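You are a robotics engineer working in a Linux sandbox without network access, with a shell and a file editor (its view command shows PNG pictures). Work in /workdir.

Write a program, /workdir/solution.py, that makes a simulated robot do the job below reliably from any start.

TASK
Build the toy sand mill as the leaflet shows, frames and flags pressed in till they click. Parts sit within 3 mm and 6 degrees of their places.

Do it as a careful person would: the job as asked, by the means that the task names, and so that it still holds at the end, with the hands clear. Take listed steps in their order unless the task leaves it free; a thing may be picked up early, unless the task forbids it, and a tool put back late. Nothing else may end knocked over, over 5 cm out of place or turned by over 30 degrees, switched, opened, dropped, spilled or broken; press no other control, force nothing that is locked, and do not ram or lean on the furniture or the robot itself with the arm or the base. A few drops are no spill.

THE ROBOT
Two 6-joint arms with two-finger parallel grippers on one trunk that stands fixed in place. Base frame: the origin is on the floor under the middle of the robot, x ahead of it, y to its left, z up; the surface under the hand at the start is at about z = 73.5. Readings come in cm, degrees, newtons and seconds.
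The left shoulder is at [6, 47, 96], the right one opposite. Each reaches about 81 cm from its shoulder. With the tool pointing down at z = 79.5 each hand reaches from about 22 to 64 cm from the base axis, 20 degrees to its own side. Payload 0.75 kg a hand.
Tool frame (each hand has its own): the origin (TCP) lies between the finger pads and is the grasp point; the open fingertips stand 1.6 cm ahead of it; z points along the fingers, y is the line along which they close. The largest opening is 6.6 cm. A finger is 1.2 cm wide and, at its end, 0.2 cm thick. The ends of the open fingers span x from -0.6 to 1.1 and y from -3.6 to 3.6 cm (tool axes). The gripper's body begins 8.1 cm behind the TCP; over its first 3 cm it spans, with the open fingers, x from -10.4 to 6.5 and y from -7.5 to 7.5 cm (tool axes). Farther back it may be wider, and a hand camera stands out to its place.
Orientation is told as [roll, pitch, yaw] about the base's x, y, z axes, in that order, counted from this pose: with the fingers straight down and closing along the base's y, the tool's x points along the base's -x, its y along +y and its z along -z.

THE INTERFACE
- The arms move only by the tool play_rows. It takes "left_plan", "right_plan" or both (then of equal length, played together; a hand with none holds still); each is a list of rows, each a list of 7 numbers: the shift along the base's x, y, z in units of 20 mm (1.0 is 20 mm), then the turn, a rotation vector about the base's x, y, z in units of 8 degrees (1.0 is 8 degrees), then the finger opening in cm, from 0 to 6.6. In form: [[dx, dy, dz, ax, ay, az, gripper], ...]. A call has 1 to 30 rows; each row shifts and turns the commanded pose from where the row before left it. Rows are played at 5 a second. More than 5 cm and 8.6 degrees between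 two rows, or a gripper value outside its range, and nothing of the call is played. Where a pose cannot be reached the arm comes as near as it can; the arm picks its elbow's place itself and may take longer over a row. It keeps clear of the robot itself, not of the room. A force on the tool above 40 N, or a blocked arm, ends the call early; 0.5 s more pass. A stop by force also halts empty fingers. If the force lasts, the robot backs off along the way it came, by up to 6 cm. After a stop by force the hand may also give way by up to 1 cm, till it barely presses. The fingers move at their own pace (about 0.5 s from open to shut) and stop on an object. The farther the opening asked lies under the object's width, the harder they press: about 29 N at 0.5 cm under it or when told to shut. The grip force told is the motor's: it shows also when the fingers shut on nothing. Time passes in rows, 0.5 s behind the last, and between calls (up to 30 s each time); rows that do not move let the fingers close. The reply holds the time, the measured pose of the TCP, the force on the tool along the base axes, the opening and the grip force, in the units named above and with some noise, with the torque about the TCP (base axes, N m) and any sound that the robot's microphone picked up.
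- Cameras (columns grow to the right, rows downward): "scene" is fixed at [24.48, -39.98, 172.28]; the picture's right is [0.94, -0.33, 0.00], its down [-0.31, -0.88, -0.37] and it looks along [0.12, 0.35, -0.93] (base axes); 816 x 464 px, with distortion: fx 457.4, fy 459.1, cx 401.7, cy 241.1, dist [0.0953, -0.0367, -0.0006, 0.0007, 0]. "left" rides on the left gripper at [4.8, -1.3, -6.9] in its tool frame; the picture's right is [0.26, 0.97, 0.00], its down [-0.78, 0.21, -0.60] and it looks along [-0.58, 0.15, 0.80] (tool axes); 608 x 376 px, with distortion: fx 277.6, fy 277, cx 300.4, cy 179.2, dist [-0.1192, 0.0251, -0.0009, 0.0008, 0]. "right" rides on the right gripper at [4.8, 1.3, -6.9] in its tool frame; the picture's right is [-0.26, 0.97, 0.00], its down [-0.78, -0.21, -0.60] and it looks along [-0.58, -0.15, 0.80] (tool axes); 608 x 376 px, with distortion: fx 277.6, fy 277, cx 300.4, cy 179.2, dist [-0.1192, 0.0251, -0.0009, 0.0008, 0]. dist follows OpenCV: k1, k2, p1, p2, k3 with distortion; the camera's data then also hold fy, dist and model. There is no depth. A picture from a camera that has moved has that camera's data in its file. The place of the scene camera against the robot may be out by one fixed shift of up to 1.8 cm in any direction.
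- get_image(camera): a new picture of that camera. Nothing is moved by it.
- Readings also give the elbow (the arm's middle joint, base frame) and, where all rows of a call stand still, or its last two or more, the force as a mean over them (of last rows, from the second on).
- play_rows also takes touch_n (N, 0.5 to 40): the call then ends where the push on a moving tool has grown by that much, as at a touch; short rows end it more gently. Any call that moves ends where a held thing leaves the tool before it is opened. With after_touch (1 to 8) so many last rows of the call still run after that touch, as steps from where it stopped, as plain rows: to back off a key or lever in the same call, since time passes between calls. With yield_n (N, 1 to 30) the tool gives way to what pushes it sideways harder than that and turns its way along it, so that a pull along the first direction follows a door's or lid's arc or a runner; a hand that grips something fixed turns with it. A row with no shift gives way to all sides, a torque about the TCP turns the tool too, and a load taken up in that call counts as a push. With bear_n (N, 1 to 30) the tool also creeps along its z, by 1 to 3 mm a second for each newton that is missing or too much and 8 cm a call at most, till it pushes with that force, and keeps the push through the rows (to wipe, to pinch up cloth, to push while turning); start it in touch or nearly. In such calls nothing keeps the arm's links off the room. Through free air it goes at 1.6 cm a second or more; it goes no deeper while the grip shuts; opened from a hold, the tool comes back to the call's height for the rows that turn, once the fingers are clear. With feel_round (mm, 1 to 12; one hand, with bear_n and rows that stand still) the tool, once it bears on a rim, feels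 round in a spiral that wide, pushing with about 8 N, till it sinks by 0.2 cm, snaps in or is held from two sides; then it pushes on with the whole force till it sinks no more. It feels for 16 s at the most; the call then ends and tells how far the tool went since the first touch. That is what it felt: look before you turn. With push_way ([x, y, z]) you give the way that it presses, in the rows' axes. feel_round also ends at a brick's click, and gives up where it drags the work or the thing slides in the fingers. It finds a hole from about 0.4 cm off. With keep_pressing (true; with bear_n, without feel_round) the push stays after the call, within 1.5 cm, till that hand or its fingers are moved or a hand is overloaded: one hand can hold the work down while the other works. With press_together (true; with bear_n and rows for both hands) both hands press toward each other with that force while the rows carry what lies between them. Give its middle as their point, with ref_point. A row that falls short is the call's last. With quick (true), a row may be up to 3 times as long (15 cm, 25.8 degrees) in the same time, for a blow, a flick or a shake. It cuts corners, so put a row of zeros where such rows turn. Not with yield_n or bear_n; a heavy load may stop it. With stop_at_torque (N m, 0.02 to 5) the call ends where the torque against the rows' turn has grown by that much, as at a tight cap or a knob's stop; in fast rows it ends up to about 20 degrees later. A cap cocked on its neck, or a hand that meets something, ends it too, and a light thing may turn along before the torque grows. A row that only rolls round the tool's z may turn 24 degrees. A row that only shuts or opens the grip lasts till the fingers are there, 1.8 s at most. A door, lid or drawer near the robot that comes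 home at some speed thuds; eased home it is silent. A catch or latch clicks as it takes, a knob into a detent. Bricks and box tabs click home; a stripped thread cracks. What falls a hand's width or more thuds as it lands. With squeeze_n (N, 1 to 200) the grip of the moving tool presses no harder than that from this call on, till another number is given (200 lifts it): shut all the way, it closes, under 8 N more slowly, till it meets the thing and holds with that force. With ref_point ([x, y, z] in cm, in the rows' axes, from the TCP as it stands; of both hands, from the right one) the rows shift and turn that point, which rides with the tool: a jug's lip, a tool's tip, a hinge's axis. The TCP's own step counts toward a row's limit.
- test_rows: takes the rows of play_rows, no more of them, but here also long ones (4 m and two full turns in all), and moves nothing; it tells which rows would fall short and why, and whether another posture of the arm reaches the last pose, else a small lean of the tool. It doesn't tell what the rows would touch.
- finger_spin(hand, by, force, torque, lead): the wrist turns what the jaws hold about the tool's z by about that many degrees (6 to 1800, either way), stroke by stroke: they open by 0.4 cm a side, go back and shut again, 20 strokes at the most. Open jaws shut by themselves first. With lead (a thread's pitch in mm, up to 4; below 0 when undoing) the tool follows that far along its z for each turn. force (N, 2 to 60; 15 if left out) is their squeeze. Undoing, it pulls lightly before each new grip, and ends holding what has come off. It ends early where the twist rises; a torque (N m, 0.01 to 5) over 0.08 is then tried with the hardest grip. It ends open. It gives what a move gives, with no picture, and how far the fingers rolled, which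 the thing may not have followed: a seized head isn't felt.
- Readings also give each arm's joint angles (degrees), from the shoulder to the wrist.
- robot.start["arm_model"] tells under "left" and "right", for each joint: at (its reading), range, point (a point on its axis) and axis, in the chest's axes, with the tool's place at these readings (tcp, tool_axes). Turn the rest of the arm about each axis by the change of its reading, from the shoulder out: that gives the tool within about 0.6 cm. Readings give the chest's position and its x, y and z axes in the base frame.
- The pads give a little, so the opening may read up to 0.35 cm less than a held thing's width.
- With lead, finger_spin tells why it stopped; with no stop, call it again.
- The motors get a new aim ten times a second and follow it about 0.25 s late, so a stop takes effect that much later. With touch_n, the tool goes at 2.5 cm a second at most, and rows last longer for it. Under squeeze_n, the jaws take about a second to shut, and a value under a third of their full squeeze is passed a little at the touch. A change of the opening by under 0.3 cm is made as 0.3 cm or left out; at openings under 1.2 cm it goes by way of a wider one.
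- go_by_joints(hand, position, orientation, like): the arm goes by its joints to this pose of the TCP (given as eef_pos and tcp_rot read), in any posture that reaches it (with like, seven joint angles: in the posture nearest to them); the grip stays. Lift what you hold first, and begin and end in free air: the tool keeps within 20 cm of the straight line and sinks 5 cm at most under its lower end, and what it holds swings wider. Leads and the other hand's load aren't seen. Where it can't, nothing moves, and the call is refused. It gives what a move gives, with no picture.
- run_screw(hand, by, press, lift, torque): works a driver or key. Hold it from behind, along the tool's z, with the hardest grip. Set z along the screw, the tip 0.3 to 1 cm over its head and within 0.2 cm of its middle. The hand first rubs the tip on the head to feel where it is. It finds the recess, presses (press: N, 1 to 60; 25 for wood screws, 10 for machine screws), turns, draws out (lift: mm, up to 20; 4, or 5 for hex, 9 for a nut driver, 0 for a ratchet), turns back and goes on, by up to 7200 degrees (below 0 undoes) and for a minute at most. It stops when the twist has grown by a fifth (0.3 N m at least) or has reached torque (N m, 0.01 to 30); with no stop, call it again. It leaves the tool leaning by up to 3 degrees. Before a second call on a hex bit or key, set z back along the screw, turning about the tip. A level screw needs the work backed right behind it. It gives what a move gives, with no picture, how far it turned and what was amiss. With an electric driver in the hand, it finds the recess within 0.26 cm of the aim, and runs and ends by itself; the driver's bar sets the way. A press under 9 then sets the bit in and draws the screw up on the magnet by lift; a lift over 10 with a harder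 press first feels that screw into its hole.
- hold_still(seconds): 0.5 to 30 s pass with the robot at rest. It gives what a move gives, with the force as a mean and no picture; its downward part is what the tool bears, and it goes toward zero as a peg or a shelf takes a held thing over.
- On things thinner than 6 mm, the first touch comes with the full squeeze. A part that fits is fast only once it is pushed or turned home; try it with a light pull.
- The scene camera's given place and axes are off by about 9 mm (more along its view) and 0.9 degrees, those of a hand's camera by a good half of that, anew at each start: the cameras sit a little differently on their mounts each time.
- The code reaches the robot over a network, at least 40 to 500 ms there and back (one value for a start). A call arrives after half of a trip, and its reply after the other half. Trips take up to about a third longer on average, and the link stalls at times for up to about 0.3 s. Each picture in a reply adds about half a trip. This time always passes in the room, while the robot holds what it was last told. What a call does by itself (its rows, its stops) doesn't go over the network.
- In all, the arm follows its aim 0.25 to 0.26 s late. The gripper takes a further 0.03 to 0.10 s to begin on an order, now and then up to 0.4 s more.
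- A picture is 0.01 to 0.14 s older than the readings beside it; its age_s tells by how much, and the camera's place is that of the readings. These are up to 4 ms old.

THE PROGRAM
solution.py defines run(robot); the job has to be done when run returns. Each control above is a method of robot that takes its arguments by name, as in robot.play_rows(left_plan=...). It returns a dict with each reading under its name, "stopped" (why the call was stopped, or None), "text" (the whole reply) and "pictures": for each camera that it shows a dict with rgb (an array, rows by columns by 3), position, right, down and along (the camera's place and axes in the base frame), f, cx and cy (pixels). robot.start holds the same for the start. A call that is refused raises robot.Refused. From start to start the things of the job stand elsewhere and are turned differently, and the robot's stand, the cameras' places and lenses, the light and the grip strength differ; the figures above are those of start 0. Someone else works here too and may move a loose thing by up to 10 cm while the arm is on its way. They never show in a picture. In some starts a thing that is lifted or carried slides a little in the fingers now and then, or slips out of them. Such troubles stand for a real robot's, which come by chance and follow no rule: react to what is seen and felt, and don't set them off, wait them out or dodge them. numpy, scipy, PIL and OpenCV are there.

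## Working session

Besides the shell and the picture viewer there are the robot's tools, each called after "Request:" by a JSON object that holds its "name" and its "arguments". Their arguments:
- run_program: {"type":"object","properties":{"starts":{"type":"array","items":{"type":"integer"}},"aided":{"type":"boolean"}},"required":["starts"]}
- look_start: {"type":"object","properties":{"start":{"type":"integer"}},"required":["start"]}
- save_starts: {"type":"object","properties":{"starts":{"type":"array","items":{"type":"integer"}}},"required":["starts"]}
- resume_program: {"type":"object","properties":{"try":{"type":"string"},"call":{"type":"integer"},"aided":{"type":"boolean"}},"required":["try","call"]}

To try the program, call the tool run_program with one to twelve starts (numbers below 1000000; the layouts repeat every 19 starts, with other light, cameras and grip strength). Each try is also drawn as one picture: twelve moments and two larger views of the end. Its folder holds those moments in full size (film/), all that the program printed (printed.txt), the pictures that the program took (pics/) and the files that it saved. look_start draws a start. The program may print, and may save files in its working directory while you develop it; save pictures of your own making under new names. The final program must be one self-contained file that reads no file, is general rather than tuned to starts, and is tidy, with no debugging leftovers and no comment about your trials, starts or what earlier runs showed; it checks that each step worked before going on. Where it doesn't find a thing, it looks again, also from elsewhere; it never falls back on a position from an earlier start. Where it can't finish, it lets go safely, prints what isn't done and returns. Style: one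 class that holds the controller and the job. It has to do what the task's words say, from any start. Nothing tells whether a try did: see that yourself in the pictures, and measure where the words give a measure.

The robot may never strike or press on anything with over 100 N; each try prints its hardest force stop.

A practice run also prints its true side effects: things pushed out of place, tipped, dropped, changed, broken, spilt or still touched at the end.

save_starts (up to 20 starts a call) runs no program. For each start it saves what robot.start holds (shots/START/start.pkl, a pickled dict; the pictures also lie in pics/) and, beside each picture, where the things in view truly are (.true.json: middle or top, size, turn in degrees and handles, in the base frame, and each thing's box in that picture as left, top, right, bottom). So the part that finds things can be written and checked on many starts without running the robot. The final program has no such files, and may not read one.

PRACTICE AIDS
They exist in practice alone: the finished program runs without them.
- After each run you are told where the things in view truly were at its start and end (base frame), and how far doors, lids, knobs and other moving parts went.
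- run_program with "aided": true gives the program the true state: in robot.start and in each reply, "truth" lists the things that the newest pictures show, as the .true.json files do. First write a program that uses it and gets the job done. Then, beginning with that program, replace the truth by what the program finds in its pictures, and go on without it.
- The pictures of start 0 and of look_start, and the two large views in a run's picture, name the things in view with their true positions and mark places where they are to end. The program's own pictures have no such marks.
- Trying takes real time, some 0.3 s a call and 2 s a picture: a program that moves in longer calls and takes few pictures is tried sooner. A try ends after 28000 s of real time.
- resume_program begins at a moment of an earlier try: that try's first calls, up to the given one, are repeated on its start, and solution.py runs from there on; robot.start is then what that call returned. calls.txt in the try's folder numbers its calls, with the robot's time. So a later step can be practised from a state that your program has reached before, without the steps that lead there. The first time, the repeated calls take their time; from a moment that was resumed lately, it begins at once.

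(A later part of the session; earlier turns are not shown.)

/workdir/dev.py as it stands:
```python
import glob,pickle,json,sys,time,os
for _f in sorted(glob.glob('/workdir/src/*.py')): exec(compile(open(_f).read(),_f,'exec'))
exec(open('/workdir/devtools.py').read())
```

```bash
cd /workdir; grep -n "MISHAP\| plan\|placed\|STEP\|route not\|!!" runs/018_start1/log.txt | awk -F: '1' | cut -c1-210 | sed -n '1,12p;40,85p'
```

```text
29: plan [28 t33 cpu51] basin [50.22 -7.28 74.3 ] right [46.8 -5.4 75.8] yaw-28 tilt-0 roll0 w 5.2 direct
40:MISHAP [39 t77 cpu52] the basin was not caught by the fingers
44: plan [45 t87 cpu54] basin [57.47 -6.98 74.23] right [53.7 -5.1 75.8] yaw63 tilt20 roll-1 w 2.2 direct
67: placed [70 t118 cpu55] basin [0.59 0.73] [41.06 -5.32 74.05] [  0.7  -0.  -44.7] TRUE [-0.   0.   0.8] y0 t1 basin [56.7, -6.9, 76.4] -27.0
68:STEP 0 cup [70 t118 cpu55]
69: plan [70 t118 cpu56] cup [46.45  7.04 75.2 ] left [46.3  7.1 76.8] yaw-75 tilt23 roll3 w 4.2 direct
70:   route not clear l [42.8 10.1 87. ] yaw-45 tilt-0 roll0
97: placed [101 t157 cpu58] cup [0.16 0.13] [ 0.15 -0.07  0.4 ] [-0.1 -0.1 61.3] TRUE [0.14 0.   1.3 ] y82 t0 basin [40.5, -5.1, 74.3] -45.0
98:STEP 1 red frame [101 t157 cpu58]
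99: plan [101 t157 cpu59] red frame [58.83 26.7  79.44] left [58.8 26.7 82.8] yaw-90 tilt30 roll-0 w 4.4 direct
100:   route not clear l [56.8 30.  89.5] yaw-60 tilt-0 roll0
126:  !! [131 t198 cpu61] ['heard: snap']
372:   route not clear l [41.2 -3.8 95.2] yaw-46 tilt20 roll1
402: placed [396 t517 cpu84] white deck [0.1  0.41] [-0.02 -0.09 16.68] [  -0.1    0.  -179.7] TRUE [ 0.   0.  17.2] y1 t0 basin [40.5, -5.2, 74.3] -46.0
403:STEP 9 flag [396 t517 cpu84]
404: plan [396 t517 cpu96] flag [ 48.44 -50.36  73.8 ] right [ 49.  -49.1  75.1] yaw132 tilt38 roll12 w 0.6 direct
436:  !! [431 t573 cpu98] ['heard: snap']
443: placed [436 t578 cpu99] flag [0.09 1.04] [ 4.25  0.07 17.78] [-0.   0.1 -0.3] TRUE [35.31 -1.15  1.3 ] y-130 t93 [ 5.16  0.16 21.2 ] y-1 t0 basin [40.5, -5.2, 74.3] -46.0
444:STEP 10 flag [436 t578 cpu99]
462: plan [454 t604 cpu123] flag [ 66.39 -31.67  73.88] right [ 65.3 -33.   75.1] yaw-110 tilt-25 roll-6 w 0.6 via [ 41.67 -55.07  74.14] [-86.8 -35.9  34.7]
472:MISHAP [463 t641 cpu124] the flag is in the way of the fingers
476: plan [467 t648 cpu148] flag [ 64.4  -31.93  73.76] right [ 65.4 -32.5  75. ] yaw69 tilt25 roll5 w 0.6 via [ 41.67 -48.93  74.14] [ 86.8 -35.9 -34.7]
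488:MISHAP [478 t684 cpu149] the flag is in the way of the fingers
492: plan [482 t689 cpu174] flag [ 64.32 -31.91  73.96] right [ 65.  -32.9  75.1] yaw-111 tilt-26 roll2 w 0.6 via [ 41.67 -48.93  74.14] [ 86.8 -35.9 -34.7]
503:MISHAP [493 t729 cpu175] the flag was not caught by the fingers
507: plan [499 t740 cpu202] flag [ 64.11 -31.94  74.2 ] right [ 65.  -32.8  75.3] yaw65 tilt37 roll9 w 0.6 via [ 38.33 -55.07  74.14] [ 42.6 102.8  99.3]
520:MISHAP [511 t781 cpu202] the flag is in the way of the fingers
526: plan [517 t790 cpu220] flag [ 63.65 -31.83  74.5 ] right [ 64.1 -31.2  75.6] yaw90 tilt37 roll-22 w 0.6 direct
530: plan [519 t809 cpu247] flag [ 63.88 -31.75  73.86] right [ 64.5 -32.7  75.1] yaw59 tilt41 roll-0 w 0.6 via [ 38.33 -55.07  74.14] [ 42.6 102.8  99.3]
543:MISHAP [531 t851 cpu248] the flag is in the way of the fingers
549: plan [537 t862 cpu279] flag [ 65.8  -31.94  73.58] right [ 64.4 -33.2  74.8] yaw-122 tilt-35 roll-11 w 0.6 via [ 41.67 -55.07  74.14] [-86.8 -35.9  34.7]
562:MISHAP [549 t907 cpu280] the flag is in the way of the fingers
566: plan [553 t915 cpu312] flag [ 64.   -31.82  74.05] right [ 65.  -32.5  75.3] yaw59 tilt22 roll7 w 0.6 via [ 41.67 -48.93  74.14] [ 86.8 -35.9 -34.7]
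570:MISHAP [555 t946 cpu312] the right arm does not reach that far
571:MISHAP [555 t946 cpu314] the flag cannot be taken to its place from where it seems to lie
577: plan [561 t957 cpu349] flag [ 63.91 -31.85  73.87] right [ 64.8 -34.2  75.3] yaw-92 tilt-12 roll2 w 0.6 via [ 39.01 -48.65  74.14] [92.  0.  0.]
591:MISHAP [575 t1003 cpu349] the flag was not caught by the fingers
592:MISHAP [575 t1003 cpu349] GIVEN UP
593:STEP 11 funnel [577 t1007 cpu349]
594: plan [577 t1007 cpu351] funnel [ 41.05 -38.76  76.84] right [ 41.3 -38.6  79.6] yaw45 tilt1 roll1 w 5.8 direct
718: placed [720 t1157 cpu368] funnel [4.19 2.23] [0.04 0.07 4.72] [  71.5 -163.8    1.6] TRUE [ 0.68 -2.6  20.9 ] y30 t3 basin [40.6, -5.1, 74.3] -46.0
719:MISHAP [720 t1157 cpu368] the funnel does not go in
733: placed [734 t1179 cpu368] funnel [0.47 1.97] [ 40.11 -38.86  76.29] [ -0.3  -2.  -44.5] TRUE [ 0.68 -2.6  20.9 ] y30 t3 basin [40.6, -5.1, 74.3] -46.0
734: plan [734 t1179 cpu369] funnel [ 40.07 -38.84  77.74] right [ 40.2 -38.6  80.5] yaw45 tilt0 roll-2 w 5.8 direct
859: placed [878 t1319 cpu385] funnel [4.35 1.85] [0.05 0.11 4.7 ] [ 132.1 -119.8    1.4] TRUE [ 0.68 -2.6  20.9 ] y22 t3 basin [40.6, -5.1, 74.3] -46.0
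860:MISHAP [878 t1319 cpu385] the funnel does not go in
874: placed [892 t1342 cpu385] funnel [0.62 2.08] [ 39.85 -39.08  76.41] [  0.9  -2.  -44.9] TRUE [ 0.68 -2.6  20.9 ] y22 t3 basin [40.6, -5.1, 74.3] -46.0
875: plan [892 t1342 cpu387] funnel [ 39.8  -39.08  77.86] right [ 39.9 -38.9  80.7] yaw45 tilt2 roll-1 w 5.8 direct
998: placed [1034 t1483 cpu402] funnel [4.74 4.38] [-0.01  0.08  4.76] [ 128.4 -123.9    0.3] TRUE [ 0.68 -2.32 21.  ] y-146 t1 basin [40.6, -5.1, 74.3] -46.0
999:MISHAP [1034 t1483 cpu402] the funnel does not go in
1012: placed [1047 t1505 cpu402] funnel [1.06 2.23] [ 39.5  -39.26  76.82] [  1.   -2.  -44.8] TRUE [ 0.68 -2.32 21.  ] y-146 t1 basin [40.6, -5.1, 74.3] -46.0
1013: plan [1047 t1505 cpu403] funnel [ 39.44 -39.26  78.26] right [ 39.5 -39.1  81.1] yaw45 tilt2 roll-1 w 5.8 direct
1135: placed [1188 t1648 cpu420] funnel [4.61 3.19] [0.02 0.1  4.72] [ 126.8 -124.6   -0.3] TRUE [ 0.46 -2.25 21.1 ] y-115 t1 basin [40.6, -5.1, 74.3] -46.0
1136:MISHAP [1188 t1648 cpu420] the funnel does not go in
1148: placed [1200 t1668 cpu420] funnel [1.45 1.12] [ 39.4  -39.26  77.25] [  -0.1   -1.3 -119.8] TRUE [ 0.46 -2.25 21.1 ] y-115 t1 basin [40.6, -5.1, 74.3] -46.0
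1149: plan [1200 t1668 cpu422] funnel [ 39.38 -39.24  78.7 ] right [ 39.7 -38.9  81.4] yaw45 tilt-10 roll-1 w 5.8 direct
1271: placed [1341 t1810 cpu437] funnel [4.76 4.33] [-0.84 -0.1   4.48] [-175.2   26.7  -12.2] TRUE [ 0.61 -2.39 21.1 ] y124 t1 basin [40.6, -5.1, 74.3] -46.0
1272:MISHAP [1341 t1810 cpu437] the funnel does not go in
```

```bash
cd /workdir && cat tmp/mv.py; python tmp/mv.py 018_start1 "wheel board" | head; python tmp/mv.py 018_start1 "green flag" | head -30
```

```text
# when did things move (truth), other than while held: python tmp/mv.py RUN [name] [from to]
import sys; sys.path.insert(0,'/workdir')
from dev import *
R=load(sys.argv[1]); last={}; name=sys.argv[2] if len(sys.argv)>2 else ''
lo,hi=(int(sys.argv[3]),int(sys.argv[4])) if len(sys.argv)>4 else (0,1e9)
for i,(n,kw,o) in enumerate(R):
    for t in o.get('truth') or []:
        if name not in t['name']: continue
        L=last.setdefault(t['name'],[]); v=np.r_[t['centre'],t.get('tilt',0)/10]
        if not any(norm(v-x)<0.25 for x in L):
            if lo<=i<=hi: print(i,n,'t%.0f'%o.get('time',0),t['name'],t['centre'],t.get('yaw'),t.get('tilt',0))
            L.append(v); L[:]=L[-(3 if 'frame' in t['name'] or 'flag' in t['name'] else 1):]
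0 start t0 wheel board [49.5, -32.0, 76.0] -93.0 0
576 play_rows t1004 wheel board [48.7, -32.0, 76.0] -93.0 0
748 play_rows t1195 wheel board [48.4, -32.2, 76.0] -93.0 0
906 play_rows t1359 wheel board [48.2, -32.4, 76.0] -93.0 0
1214 play_rows t1686 wheel board [47.9, -32.5, 76.0] -93.0 0
1368 play_rows t1849 wheel board [47.7, -32.7, 76.0] -93.0 0
1524 play_rows t2017 wheel board [47.4, -32.8, 76.0] -93.0 0
1828 play_rows t2349 wheel board [46.8, -33.1, 76.0] -94.0 0
1844 play_rows t2372 wheel board [46.5, -33.2, 76.0] -94.0 0
1988 play_rows t2527 wheel board [46.2, -33.4, 76.0] -94.0 0
0 start t0 green flag [64.2, -31.4, 74.8] -176.0 93
0 start t0 green flag [48.1, -50.0, 73.9] -139.0 93
408 play_rows t544 green flag [48.2, -49.9, 74.3] -137.0 93
409 play_rows t546 green flag [48.4, -50.0, 76.7] -137.0 93
410 get_image t0 green flag [64.2, -31.4, 74.8] -176.0 93
411 play_rows t553 green flag [47.2, -17.5, 96.4] 52.0 61
412 play_rows t556 green flag [44.1, -10.5, 97.5] -45.0 3
416 play_rows t559 green flag [44.2, -9.9, 96.3] -48.0 3
417 play_rows t560 green flag [64.2, -31.4, 74.8] -176.0 93
421 play_rows t563 green flag [44.1, -9.3, 95.8] -48.0 3
422 play_rows t564 green flag [44.2, -8.8, 95.7] -48.0 3
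426 play_rows t568 green flag [44.2, -8.8, 95.2] -48.0 2
427 play_rows t568 green flag [64.2, -31.4, 74.8] -176.0 93
428 play_rows t570 green flag [44.3, -8.7, 94.8] -48.0 2
431 play_rows t573 green flag [44.2, -8.8, 94.7] -47.0 0
509 play_rows t778 green flag [63.8, -31.4, 74.7] 178.0 93
575 play_rows t1003 green flag [66.9, -31.3, 73.9] 8.0 93
1259 play_rows t1733 green flag [43.8, -9.1, 94.8] -49.0 2
1260 play_rows t1735 green flag [44.2, -8.8, 94.7] -49.0 0
```

```bash
cd /workdir && sed -n 444,505p runs/018_start1/log.txt | cut -c1-200; sed -n 1,28p runs/018_start1/log.txt | grep "search\|BASIN" | cut -c1-200
```

```text
STEP 10 flag [436 t578 cpu99]
  travel [437 t582 cpu99] l [ 32.6  19.5 102.3] yaw0 tilt-5 roll0 q [44.  7. 88.  4. 88. 44.] err 0.2 0.6
  travel [439 t584 cpu99] l [36.5 11.1 99.2] yaw-60 tilt8 roll0 q [ 49.  18.  80.   1.  75. -11.] err 0.2 0.3
  search flag None
  travel [441 t586 cpu99] l [ 41.3  30.7 102.3] yaw-100 tilt-5 roll0 q [ 27.   7.  88.  -5.  86. -72.] err 0.1 0.3
  search flag None
  travel [443 t589 cpu99] l [ 29.8  36.9 103.1] yaw-10 tilt-10 roll0 q [ 21. -12. 109.   2.  92.  11.] err 0.1 0.3
  search flag None
  travel [445 t591 cpu100] l [ 42.1  24.5 101.3] yaw0 tilt-0 roll0 q [32. 13. 82. -0. 85. 32.] err 0.2 0.3
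  search flag None
  travel [447 t594 cpu100] l [ 40.   17.1 101.3] yaw70 tilt-0 roll0 q [ 42.  19.  74.   0.  87. 111.] err 0.2 0.2
  search flag None
  travel [449 t599 cpu100] r [ 32.9 -26.5 101.6] yaw0 tilt-5 roll0 q [ 36.  -1. 100.   3.  85.  35.] err 0.2 0.2
  search flag ('m0.29 d-0.01', array([ 65.65, -31.61,  74.27]), 97)
  travel [451 t602 cpu100] r [ 35.9 -18.2  98.6] yaw60 tilt8 roll0 q [ 43.   7.  96.   2.  70. -18.] err 0.2 0.6
  search flag ('m0.31 d0.04', array([ 65.69, -31.47,  74.61]), 91)
  travel [453 t604 cpu101] r [ 40.3 -38.5 101.6] yaw100 tilt-5 roll0 q [ 17.  -0.  99.  -5.  82. -83.] err 0.2 0.4
  search flag ('m0.37 d0.06', array([ 66.39, -31.67,  73.88]), 92)
 plan [454 t604 cpu123] flag [ 66.39 -31.67  73.88] right [ 65.3 -33.   75.1] yaw-110 tilt-25 roll-6 w 0.6 via [ 41.67 -55.07  74.14] [-86.8 -35.9  34.7]
  travel [455 t630 cpu124] r [ 61.2 -29.7  86.8] yaw-5 tilt-0 roll0 q [17. 55. 38.  0. 87. 22.] err 0.1 0.4
  fit#87 flag  s0.64 n55 [-0.05  0.01  0.22 -1.33 -1.16 -1.47] | views [0.64]
  fit#88 flag  s0.64 n54 [-0.06  0.01  0.24 -1.46 -0.7  -1.53] | views [0.64]
  travel [457 t634 cpu124] r [ 64.6 -33.7  79.7] yaw-111 tilt-24 roll0 q [  6.  55.  57.  25.  60. 106.] err 0.3 0.3
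  fit#89 flag  s0.64 n167 [ 0.09 -0.07  0.02 -0.02 -1.69  0.23] | views [0.64 0.64]
    nudge [ 0.03  0.04 -0.02  0.04  0.19  0.12]
    nudge [-0.09 -0.01 -0.24 -0.08  0.42 -0.13]
    nudge [-0.04 -0.04 -0.31 -0.15  0.25 -0.13]
    nudge [-0.29 -0.04 -0.92 -0.38  0.74  0.13]
MISHAP [463 t641 cpu124] the flag is in the way of the fingers
  travel [464 t646 cpu125] r [ 55.6 -31.4  97.2] yaw14 tilt-0 roll0 q [17. 35. 55.  0. 90.  3.] err 0.2 0.3
  travel [466 t648 cpu125] r [ 59.9 -40.2  97.2] yaw69 tilt-0 roll0 q [  7.  42.  43.  -0.  95. -62.] err 0.2 0.3
  search flag ('m0.45 d0.02', array([ 64.4 , -31.93,  73.76]), 93)
 plan [467 t648 cpu148] flag [ 64.4  -31.93  73.76] right [ 65.4 -32.5  75. ] yaw69 tilt25 roll5 w 0.6 via [ 41.67 -48.93  74.14] [ 86.8 -35.9 -34.7]
  travel [468 t673 cpu148] r [ 59.3 -34.1  86.7] yaw39 tilt-0 roll0 q [ 14.  45.  56.   0.  79. -26.] err 0.1 0.5
  fit#90 flag  s0.62 n66 [-0.14 -0.12  0.36 -0.53  1.84 -0.97] | views [0.62]
  fit#91 flag  s0.64 n63 [-0.07 -0.09  0.23 -0.26  4.32 -0.7 ] | views [0.64]
  travel [470 t675 cpu148] r [ 64.8 -33.1  79.9] yaw69 tilt23 roll0 q [  7.  55.  54.  23.  62. -72.] err 0.3 0.3
  fit#92 flag  s0.73 n177 [-0.01  0.11 -0.06 -0.69  6.05 -0.26] | views [0.77 0.7 ]
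    nudge [ 0.19  0.19  0.1  -0.8   1.12 -0.5 ]
    nudge [ 0.06  0.23  0.09 -0.27  1.1  -0.41]
    nudge [ 0.05  0.23 -0.01 -0.1   0.74 -0.29]
    nudge [ 0.06  0.18  0.06 -0.02  0.2   0.02]
    nudge [-0.1   0.16 -0.42  0.05  0.38  0.09]
    nudge [-0.28  0.13 -1.03 -0.08  0.85  0.32]
MISHAP [478 t684 cpu149] the flag is in the way of the fingers
  travel [479 t686 cpu149] r [ 53.7 -31.5  97.2] yaw15 tilt-0 roll0 q [18. 30. 63. -0. 86.  3.] err 0.2 0.3
  travel [481 t689 cpu149] r [ 58.  -40.3  97.2] yaw70 tilt-0 roll0 q [  7.  36.  53.  -0.  91. -62.] err 0.1 0.3
  search flag ('m0.42 d0.05', array([ 64.32, -31.91,  73.96]), 95)
 plan [482 t689 cpu174] flag [ 64.32 -31.91  73.96] right [ 65.  -32.9  75.1] yaw-111 tilt-26 roll2 w 0.6 via [ 41.67 -48.93  74.14] [ 86.8 -35.9 -34.7]
  travel [483 t718 cpu174] r [ 59.9 -28.5  86.9] yaw-21 tilt-0 roll0 q [19. 51. 44.  0. 84. 40.] err 0.0 0.4
  fit#93 flag  s0.74 n73 [ 0.06  0.01 -0.03 -3.68  1.34 -2.27] | views [0.74]
  fit#94 flag  s0.73 n72 [ 0.05  0.01 -0.02 -3.94  1.32 -2.39] | views [0.73]
  travel [485 t721 cpu175] r [ 64.8 -33.6  79.5] yaw-113 tilt-22 roll0 q [  6.  55.  55.  22.  60. 110.] err 0.2 0.3
  fit#95 flag  s0.67 n191 [ 0.13  0.03  0.49  3.92 10.81  1.56] | views [0.71 0.65]
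    nudge [ 0.14  0.19 -0.03  0.19  0.6  -0.16]
    nudge [ 0.09  0.13 -0.03  0.05  0.56  0.07]
    nudge [ 0.04  0.17 -0.06  0.04  0.56  0.24]
    nudge [-0.09  0.1  -0.45 -0.07  0.81  0.31]
    nudge [-0.14  0.06 -0.44 -0.15  0.84 -0.08]
MISHAP [493 t729 cpu175] the flag was not caught by the fingers
  travel [496 t738 cpu175] r [ 53.7 -31.6  97.2] yaw15 tilt-0 roll0 q [18. 30. 63.  0. 87.  3.] err 0.2 0.2
  travel [498 t740 cpu176] r [ 58.1 -40.4  97.2] yaw70 tilt-0 roll0 q [  7.  36.  53.  -0.  91. -62.] err 0.2 0.1
  search cup ('m0.67 d0.76', array([46.45,  7.04, 75.2 ]), 4)
  search red frame ('m0.56 d0.35', array([58.83, 26.7 , 79.44]), 0)
  search red frame ('m0.61 d0.42', array([58.62, 15.19, 79.58]), 0)
  search yellow wheel ('m0.64 d0.52', array([ 40.8 , -27.02,  77.9 ]), 7)
  search green deck ('m0.81 d0.66', array([39.53, 18.04, 74.88]), 1)
  search orange frame ('m0.71 d0.34', array([58.62, 20.98, 78.51]), 2)
  search orange frame ('m0.63 d0.38', array([58.59,  9.35, 78.38]), 0)
  search purple wheel ('m0.62 d0.32', array([ 50.49, -27.42,  76.94]), 4)
  search white deck ('m0.48 d0.57', array([51.26, 25.56, 74.84]), 0)
  search flag ('m0.73 d0.12', array([ 48.44, -50.36,  73.8 ]), 93)
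  search flag ('m0.31 d0.04', array([ 66.13, -31.82,  74.07]), 95)
  search funnel ('m0.68 d0.58', array([ 41.05, -38.76,  76.84]), 2)
  search sieve ('m0.89 d1.14', array([ 59.62, -43.54,  75.52]), 0)
BASIN [28 t33 cpu49] [array([ 0.54,  0.52, -0.77, -0.51, -2.07,  3.43]), array([ 0.53,  0.21, -0.38, -2.36, -0.59, -0.68])]
```

```bash
cd /workdir && S=380 C=4 PAD=25 python tmp/vf.py 018_start1 87 87r 89 92 92r 95
```

```text
87 flag 0.64 [ 65.62 -35.02  74.13] [-93.2  -0.4  10.4]
87r flag 0.64 [ 65.62 -35.02  74.13] [-93.2  -0.4  10.4]
89 flag 0.64 [ 65.71 -35.09  74.15] [-93.4  -1.8   9.3]
92 flag 0.73 [ 65.68 -34.94  73.96] [ -10.1 -118.4 -111.9]
92r flag 0.73 [ 65.68 -34.94  73.96] [ -10.1 -118.4 -111.9]
95 flag 0.67 [ 65.78 -34.99  74.59] [  -5.2 -121.8 -113.9]
```

View /workdir/tmp/m.png

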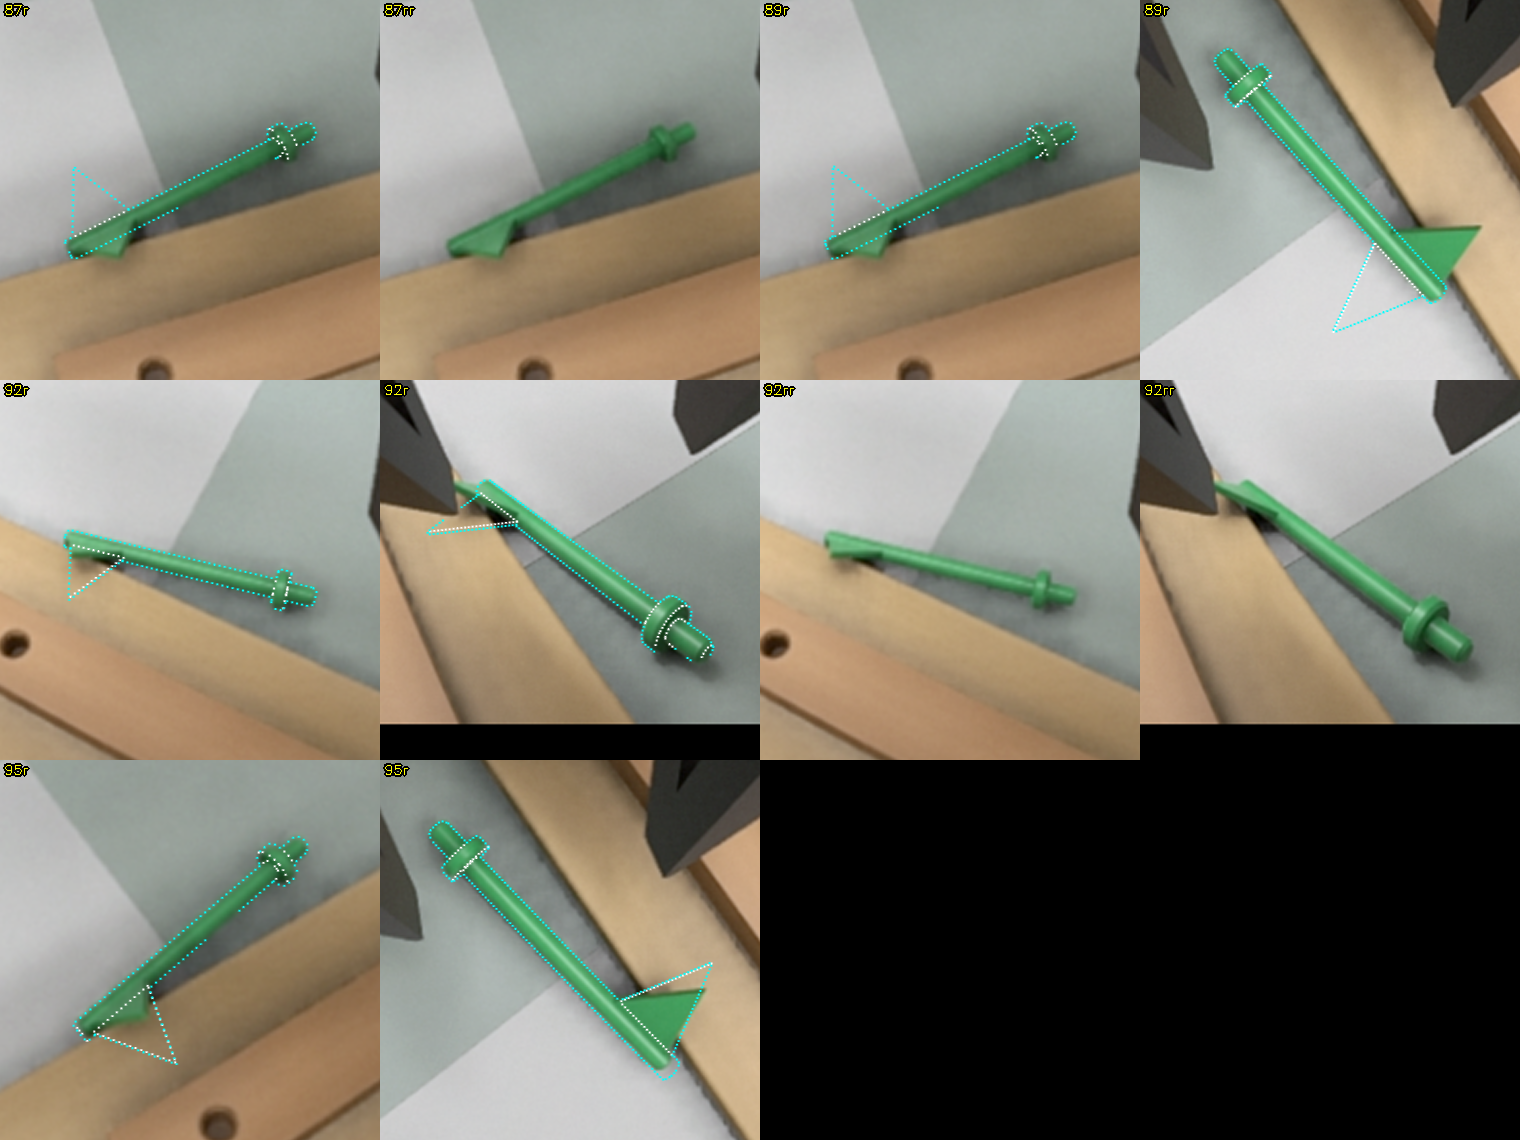

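```bash
cd /workdir && sed -n '/^STEP 9/,/^STEP 12/p' runs/018_start8/log.txt | grep -v "nudge\|search flag None\| at \[" | grep -v "travel.*\(10[0-9]\.[0-9]\]\)" | cut -c1-190 | head -90; python tmp/mv.py 018_start8 "green flag" | cut -c1-100 | head -50
```

```text
STEP 9 flag [381 t526 cpu81]
 plan [381 t526 cpu82] flag [ 40.19 -41.91  73.92] right [ 39.1 -40.9  74.8] yaw170 tilt-47 roll-11 w 0.6 direct
  travel [382 t530 cpu82] r [ 41.3 -44.7  86.2] yaw140 tilt-10 roll0 q [   8.    8.  122.  -11.   45. -124.] err 0.2 0.5
  fit#67 flag  s0.80 n89 [ 0.02  0.06 -0.1  -4.93  1.09  0.05] | views [0.8]
  fit#68 flag  s0.81 n89 [ 0.02  0.06 -0.12 -4.91  1.23  0.11] | views [0.81]
  travel [384 t534 cpu82] r [ 38.3 -40.   78.7] yaw170 tilt-47 roll0 q [  29.   20.  151. -133.   40.   -9.] err 0.2 0.7
  fit#69 flag  s0.86 n236 [-0.05  0.14  0.05 -1.91 -1.3  -0.61] | views [0.78 0.93]
MISHAP [393 t544 cpu83] the flag is in the way of the fingers
  travel [394 t550 cpu83] r [ 29.3 -40.3  97.6] yaw9 tilt-0 roll0 q [ 16. -20. 126.   0.  73.   7.] err 0.2 0.2
  travel [396 t553 cpu83] r [ 35.3 -51.5  97.6] yaw79 tilt-0 roll0 q [ -9.  -9. 117.  -0.  73. -87.] err 0.1 0.2
  search flag ('m0.60 d0.20', array([ 40.21, -41.94,  74.03]), 95)
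 plan [397 t553 cpu97] flag [ 40.21 -41.94  74.03] right [ 38.2 -40.6  74.7] yaw169 tilt-45 roll-1 w 0.6 direct
  travel [398 t570 cpu97] r [ 41.3 -44.8  86.3] yaw139 tilt-10 roll0 q [   8.    7.  122.  -10.   45. -124.] err 0.2 0.5
  fit#70 flag  s0.83 n100 [-0.    0.02 -0.03  5.33  1.13  0.46] | views [0.83]
  fit#71 flag  s0.84 n98 [ 0.    0.04 -0.07  5.14  1.58  0.57] | views [0.84]
  travel [400 t573 cpu98] r [ 37.3 -39.9  79.1] yaw169 tilt-43 roll0 q [  29.   17.  152. -129.   34.  -14.] err 0.3 0.6
  fit#72 flag  s0.89 n248 [-0.05  0.23 -0.14 -1.46 -0.09 -0.16] | views [0.84 0.93]
  fit#73 flag held s0.96 n79 [ 0.05 -0.05 -0.   -0.92  1.81  0.28] | views [0.96]
 placed [413 t586 cpu98] flag [ 45.61 139.05] [3.61 0.03 4.34] [ -89.8 -100.1   45.5] TRUE [-26.18  -4.99   0.9 ] y-62 t95 [-26.69  26.92   2.7 ] y122 t92 basin [40.2, -3.7, 74.3] 136.0
MISHAP [413 t586 cpu98] the flag sits in the fingers so that it cannot be put in
  travel [414 t588 cpu98] r [ 37.2 -41.4  78.2] yaw170 tilt-40 roll1 q [  24.   17.  152. -134.   32.  -14.] err 0.3 0.6
   push [426 t600 cpu98] [-0. -0. -2.] [-0.18 -0.08  0.02  0.01  0.31 -0.35] [3.5, 0.3, 0.8] w 0.49
   push [427 t601 cpu98] [0. 0. 0.] [-0.1  -0.05 -0.05 -0.25  0.39  0.15] [1.3, 1.8, -3.5] w 0.49
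  insert [427 t601 cpu98] True 4
 placed [429 t606 cpu98] flag [0.34 2.  ] [ 43.43 -41.36  74.1 ] [ 67.6 -77.3 -79.4] TRUE [-26.18  -4.99   0.9 ] y-62 t95 [-26.69  26.92   2.7 ] y122 t92 basin [40.2, -3.7, 74.3] 136.0
 plan [429 t606 cpu99] flag [ 39.95 -41.67  73.95] right [ 40.3 -41.1  75. ] yaw-11 tilt57 roll19 w 0.6 direct
  travel [430 t612 cpu100] r [ 34.1 -42.   87.3] yaw19 tilt-0 roll0 q [ 10.  -2. 131.  -0.  51.  -9.] err 0.1 0.3
  fit#74 flag  s0.79 n83 [ 0.04  0.06  0.1   3.02 -1.19  0.94] | views [0.79]
  fit#75 flag  s0.77 n82 [ 0.06  0.06  0.08  3.01 -1.48  0.92] | views [0.77]
  travel [433 t622 cpu100] r [ 39.6 -41.   78.4] yaw-10 tilt57 roll22 q [  16.   32.  156. -169.   68. -152.] err 0.3 0.5
  fit#76 flag  s0.87 n233 [ 0.24 -0.   -0.05 -1.73 -1.05 -0.2 ] | views [0.75 0.95]
  fit#77 flag held s0.46 n27 [ 0.01  0.01 -0.24 -0.19  0.5   1.29] | views [0.46]
  fit#78 flag held s0.06 n4 [ 0.1   0.    0.09 -3.62  2.28 -4.55] | views [0.06]
  fit#79 flag held s0.58 n37 [ -0.3   -0.    -0.41   9.84  -2.25 -12.8 ] | views [0.58]
  fit#80 flag held s0.00 n0 [ 0.  0.  0. -0. -0.  0.] | views [0.]
  fit#81 flag held s0.53 n32 [-0.    0.02 -0.22 -9.63 -0.03 14.39] | views [0.53]
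  fit#82 flag held s0.14 n7 [-0.04 -0.02 -0.04 -2.87  2.7  -7.84] | views [0.14]
  fit#83 flag held s0.46 n16 [ 0.    0.03 -0.23  0.39  0.53  0.22] | views [0.46]
  fit#84 flag held s0.06 n3 [0.03 0.03 0.05 1.42 0.09 0.1 ] | views [0.06]
  fit#85 flag held s0.13 n8 [-0.1   0.02 -0.08 -2.1  -4.03 -0.87] | views [0.13]
   route not clear r [34.2 -2.  97.5] yaw-147 tilt-36 roll0
  travel [447 t656 cpu101] r [34.2 -2.  97.5] yaw-147 tilt-36 roll0 q [  65.   17.   92.  -27.   43. -133.] err 0.2 0.4
  travel [448 t658 cpu101] l [30.1  8.3 97.5] yaw-60 tilt40 roll0 q [ 58.   0. 117.   4.  23.  -5.] err 0.6 0.5
  fit#86 flag held s0.69 n123 [ 0.32  0.    0.17  0.55  2.92 -0.4 ] | base s0.93 [ 0.05  0.3   0.02  0.6  -0.14 -0.  ] | views [0.9  0.68]
  fit#87 flag held s0.67 n115 [ 0.    0.04 -0.02 -0.28 -0.02 -0.01] | base s0.94 [ 0.01 -0.03  0.02 -0.01 -0.05 -0.03] | views [0.89 0.67]
  insert [461 t670 cpu103] False 4
  fit#88 flag held s0.74 n134 [-0.01  0.05 -0.02  0.86 -0.08 -1.79] | base s0.94 [ 0.03  0.06  0.03  0.01 -0.06 -0.17] | views [0.9  0.69]
  fit#89 flag held s0.64 n112 [ 0.01 -0.03 -0.   -0.66  0.07  1.41] | base s0.89 [-0.02 -0.05 -0.01 -0.03  0.01  0.01] | views [0.9 0.7]
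  insert [475 t682 cpu104] False 4
  fit#90 flag held s0.74 n133 [-0.03  0.03  0.01  0.5  -0.31 -1.28] | base s0.96 [-0.01  0.05 -0.   -0.05  0.02 -0.1 ] | views [0.91 0.68]
  fit#91 flag held s0.73 n131 [ 0.01 -0.01 -0.01  0.09  0.06  0.07] | base s0.88 [ 0.   -0.02 -0.   -0.01  0.08  0.12] | views [0.91 0.73]
   push [491 t697 cpu106] [-0. -0. -4.] [-0.06 -0.02  0.05 -0.12 -0.18 -0.23] [2.9, 4.6, 9.4] w 0.49
   push [492 t698 cpu106] [-0. -0. -8.] [-0.1  -0.04  0.03 -0.16 -0.08 -0.13] [0.3, 1.9, 15.0] w 0.49
  !! [493 t700 cpu106] ['heard: snap, pop']
   push [493 t700 cpu106] [ -0.  -0. -12.] [-0.21 -0.1  -0.1  -0.57  0.07 -0.05] [0.6, 0.8, 18.6] w 0.49
   push [494 t701 cpu106] [ -0.  -0. -16.] [-0.34 -0.21 -0.28 -0.77  0.07 -0.28] [1.8, 5.8, 22.3] w 0.49
  !! [495 t702 cpu106] ['heard: snap']
   push [495 t702 cpu106] [0. 0. 0.] [-0.03 -0.12  0.05 -0.38  0.05 -0.22] [1.0, 2.3, -1.3] w 0.49
  insert [495 t702 cpu106] True 5
  fit#92 flag  s0.70 n124 [-0.03  0.02 -0.02  0.07  0.02 -0.05] | base s0.80 [ 0.02  0.02 -0.03  0.15 -0.34 -0.18] | views [0.91 0.54]
 placed [499 t706 cpu106] flag [0.05 0.3 ] [ 4.17  0.02 17.78] [ 0.1  0.  -0. ] TRUE [-26.11  -5.06   0.9 ] y-62 t95 [ 5.16 -0.02 21.2 ] y-1 t0 basin [40.2, -3.8, 74.3] 136.0
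STEP 10 flag [499 t706 cpu106]
 plan [499 t706 cpu122] flag [ 61.45 -18.89  74.01] right [ 60.1 -19.6  75.5] yaw-167 tilt-17 roll14 w 0.6 via [ 27.01 -11.65  74.14] [92.  0.  0.]
  travel [500 t729 cpu122] r [ 58.2 -23.8  87.4] yaw73 tilt-0 roll0 q [ 24.  52.  43.   0.  86. -50.] err 0.3 0.7
  fit#93 flag  s0.82 n84 [ 0.12  0.18 -0.14 -3.46 -0.5  -2.1 ] | views [0.82]
  fit#94 flag  s0.82 n85 [ 0.12  0.18 -0.14 -3.2  -0.53 -2.11] | views [0.82]
  travel [502 t734 cpu123] r [ 60.  -19.6  80.7] yaw-169 tilt-17 roll0 q [  29.   50.   61.   -7.   53. -159.] err 0.2 0.4
  fit#95 flag  s0.91 n257 [-0.13 -0.08  0.21  1.28  1.15  0.83] | views [0.82 0.97]
  fit#96 flag held s0.97 n99 [-0.15  0.2  -0.05  5.23  2.94 -0.79] | views [0.97]
  travel [514 t752 cpu123] r [ 27.1 -15.7  78.3] yaw90 tilt-18 roll-9 q [ 64.  31. 104. -18.  59. -13.] err 0.3 0.3
   push [521 t760 cpu123] [-0. -0. -2.] [ 0.    0.02  0.28  0.1  -0.02 -0.1 ] [-0.3, 0.2, 2.3] w 0.49
   push [522 t761 cpu123] [0. 0. 0.] [ 0.07  0.15  0.12 -0.01 -0.09 -0.07] [-1.5, -1.6, -3.0] w 0.49
  insert [522 t761 cpu123] True 5
  !! [523 t763 cpu123] ['heard: thud']
 placed [524 t766 cpu123] flag [0.48 0.6 ] [ 27.09 -11.35  74.53] [92.6 -0.2 -0.2] TRUE [-25.4   -4.79   3.7 ] y-33 t94 [ 5.16 -0.02 21.2 ] y-1 t0 basin [40.2, -3.8, 74.3] 136.0
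 plan [524 t766 cpu124] flag [ 28.07 -14.7   74.38] right [ 27.1 -14.7  75.1] yaw-90 tilt-48 roll-0 w 0.6 direct
  travel [525 t772 cpu124] r [ 28.  -11.7  86.6] yaw-60 tilt-10 roll0 q [ 54.  18. 104.  11.  55. 108.] err 0.4 0.4
  fit#97 flag  s0.00 n0 [0. 0. 0. 0. 0. 0.] | views [0.]
  fit#98 flag  s0.00 n0 [0. 0. 0. 0. 0. 0.] | views [0.]
MISHAP [526 t772 cpu124] the flag is not where it was
  travel [527 t777 cpu125] r [ 19.6 -21.8  97.6] yaw56 tilt-0 roll0 q [ 62. -11. 118.  -1.  73.   6.] err 0.5 0.6
  travel [529 t780 cpu125] r [ 31.9 -25.1  97.6] yaw126 tilt-0 roll0 q [ 41.  -1. 107.   0.  74. -85.] err 0.6 0.4
  travel [531 t784 cpu125] r [ 22.6 -10.2  99.1] yaw-14 tilt-10 roll0 q [61. 12. 88. 10. 83. 74.] err 0.6 0.4
   route not clear l [27.4 -3.8 97.8] yaw-100 tilt-0 roll0
  travel [534 t790 cpu126] l [27.4 -3.8 97.8] yaw-100 tilt-0 roll0 q [ 67.  45.  36.  -0.  99. -33.] err 0.3 0.5
  travel [536 t791 cpu126] l [28.3 -3.8 97.8] yaw-105 tilt-0 roll0 q [ 66.  47.  34.  -0. 100. -39.] err 0.5 0.4
  travel [538 t793 cpu126] l [26.4 -3.9 97.8] yaw-95 tilt-0 roll0 q [ 68.  44.  38.  -0.  98. -27.] err 0.3 0.3
  travel [542 t799 cpu126] l [35.9 10.7 99.2] yaw-60 tilt8 roll0 q [ 50.  17.  81.   1.  74. -10.] err 0.3 0.3
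  travel [552 t811 cpu127] r [ 32.6 -26.4 102. ] yaw0 tilt-5 roll0 q [37. -1. 98.  3. 87. 36.] err 0.5 0.4
  travel [554 t814 cpu127] r [ 35.6 -18.6  99. ] yaw60 tilt8 roll0 q [ 43.   7.  95.   2.  71. -18.] err 0.5 0.4
0 start t0 green flag [61.9, -18.8, 74.4] 75.0 94
0 start t0 green flag [41.0, -41.7, 73.9] -101.0 93
394 play_rows t550 green flag [62.5, -18.3, 74.4] 74.0 95
412 play_rows t586 green flag [40.7, -41.6, 76.2] -102.0 92
414 play_rows t588 green flag [39.6, -42.8, 77.0] -101.0 90
415 play_rows t589 green flag [40.2, -42.3, 76.1] -100.0 89
416 play_rows t590 green flag [62.5, -18.3, 74.4] 74.0 95
418 play_rows t592 green flag [40.5, -41.8, 75.5] -100.0 89
419 play_rows t593 green flag [41.0, -41.4, 75.4] -100.0 89
423 play_rows t597 green flag [41.0, -41.5, 75.0] -101.0 90
424 play_rows t598 green flag [62.5, -18.3, 74.4] 74.0 95
424 play_rows t598 green flag [41.0, -41.5, 74.6] -100.0 90
425 play_rows t599 green flag [40.9, -41.4, 74.3] -101.0 89
426 play_rows t600 green flag [40.7, -41.6, 74.1] -101.0 89
427 play_rows t601 green flag [62.5, -18.3, 74.4] 74.0 95
428 play_rows t603 green flag [40.6, -41.6, 73.9] -100.0 93
442 play_rows t633 green flag [40.3, -41.7, 76.1] -100.0 92
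445 play_rows t644 green flag [43.0, -44.3, 90.1] 65.0 47
446 play_rows t651 green flag [62.5, -18.3, 74.4] 74.0 95
446 play_rows t651 green flag [46.5, -32.4, 100.6] -51.0 85
447 play_rows t656 green flag [34.9, -0.6, 97.8] 139.0 2
451 play_rows t661 green flag [35.2, -0.6, 96.2] 138.0 1
452 play_rows t662 green flag [62.5, -18.3, 74.4] 74.0 95
452 play_rows t662 green flag [35.2, -0.4, 96.6] 138.0 0
455 play_rows t664 green flag [35.8, -0.2, 96.0] 138.0 0
456 play_rows t665 green flag [36.3, 0.0, 96.0] 138.0 0
457 play_rows t666 green flag [62.5, -18.3, 74.4] 74.0 95
460 play_rows t669 green flag [36.4, -0.2, 95.6] 138.0 0
463 play_rows t672 green flag [35.3, -0.6, 96.3] 138.0 1
466 play_rows t674 green flag [35.5, -0.4, 96.7] 136.0 1
467 get_image t0 green flag [62.5, -18.3, 74.4] 74.0 95
469 play_rows t676 green flag [35.7, -0.3, 95.7] 137.0 1
470 play_rows t678 green flag [36.3, 0.0, 95.9] 137.0 1
474 play_rows t682 green flag [36.3, -0.1, 95.6] 137.0 1
475 play_rows t682 green flag [62.5, -18.3, 74.4] 74.0 95
477 play_rows t685 green flag [35.3, -0.3, 96.3] 137.0 1
480 play_rows t686 green flag [35.6, -0.3, 96.7] 136.0 1
483 play_rows t689 green flag [36.0, -0.2, 95.9] 136.0 1
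484 play_rows t690 green flag [62.5, -18.3, 74.4] 74.0 95
484 play_rows t690 green flag [36.7, 0.0, 95.9] 136.0 1
488 play_rows t694 green flag [36.6, 0.0, 95.3] 136.0 1
490 play_rows t696 green flag [36.7, 0.0, 94.8] 135.0 1
491 play_rows t697 green flag [62.5, -18.3, 74.4] 74.0 95
493 play_rows t700 green flag [36.5, -0.2, 94.6] 135.0 0
510 play_rows t742 green flag [61.8, -17.8, 74.6] 110.0 94
512 play_rows t745 green flag [61.8, -18.0, 77.2] 103.0 94
514 play_rows t752 green flag [28.9, -16.5, 77.1] 1.0 92
514 play_rows t752 green flag [36.5, -0.2, 94.7] 135.0 0
515 play_rows t754 green flag [28.9, -16.3, 75.8] 0.0 92
516 play_rows t755 green flag [28.7, -15.7, 75.2] 0.0 92
```

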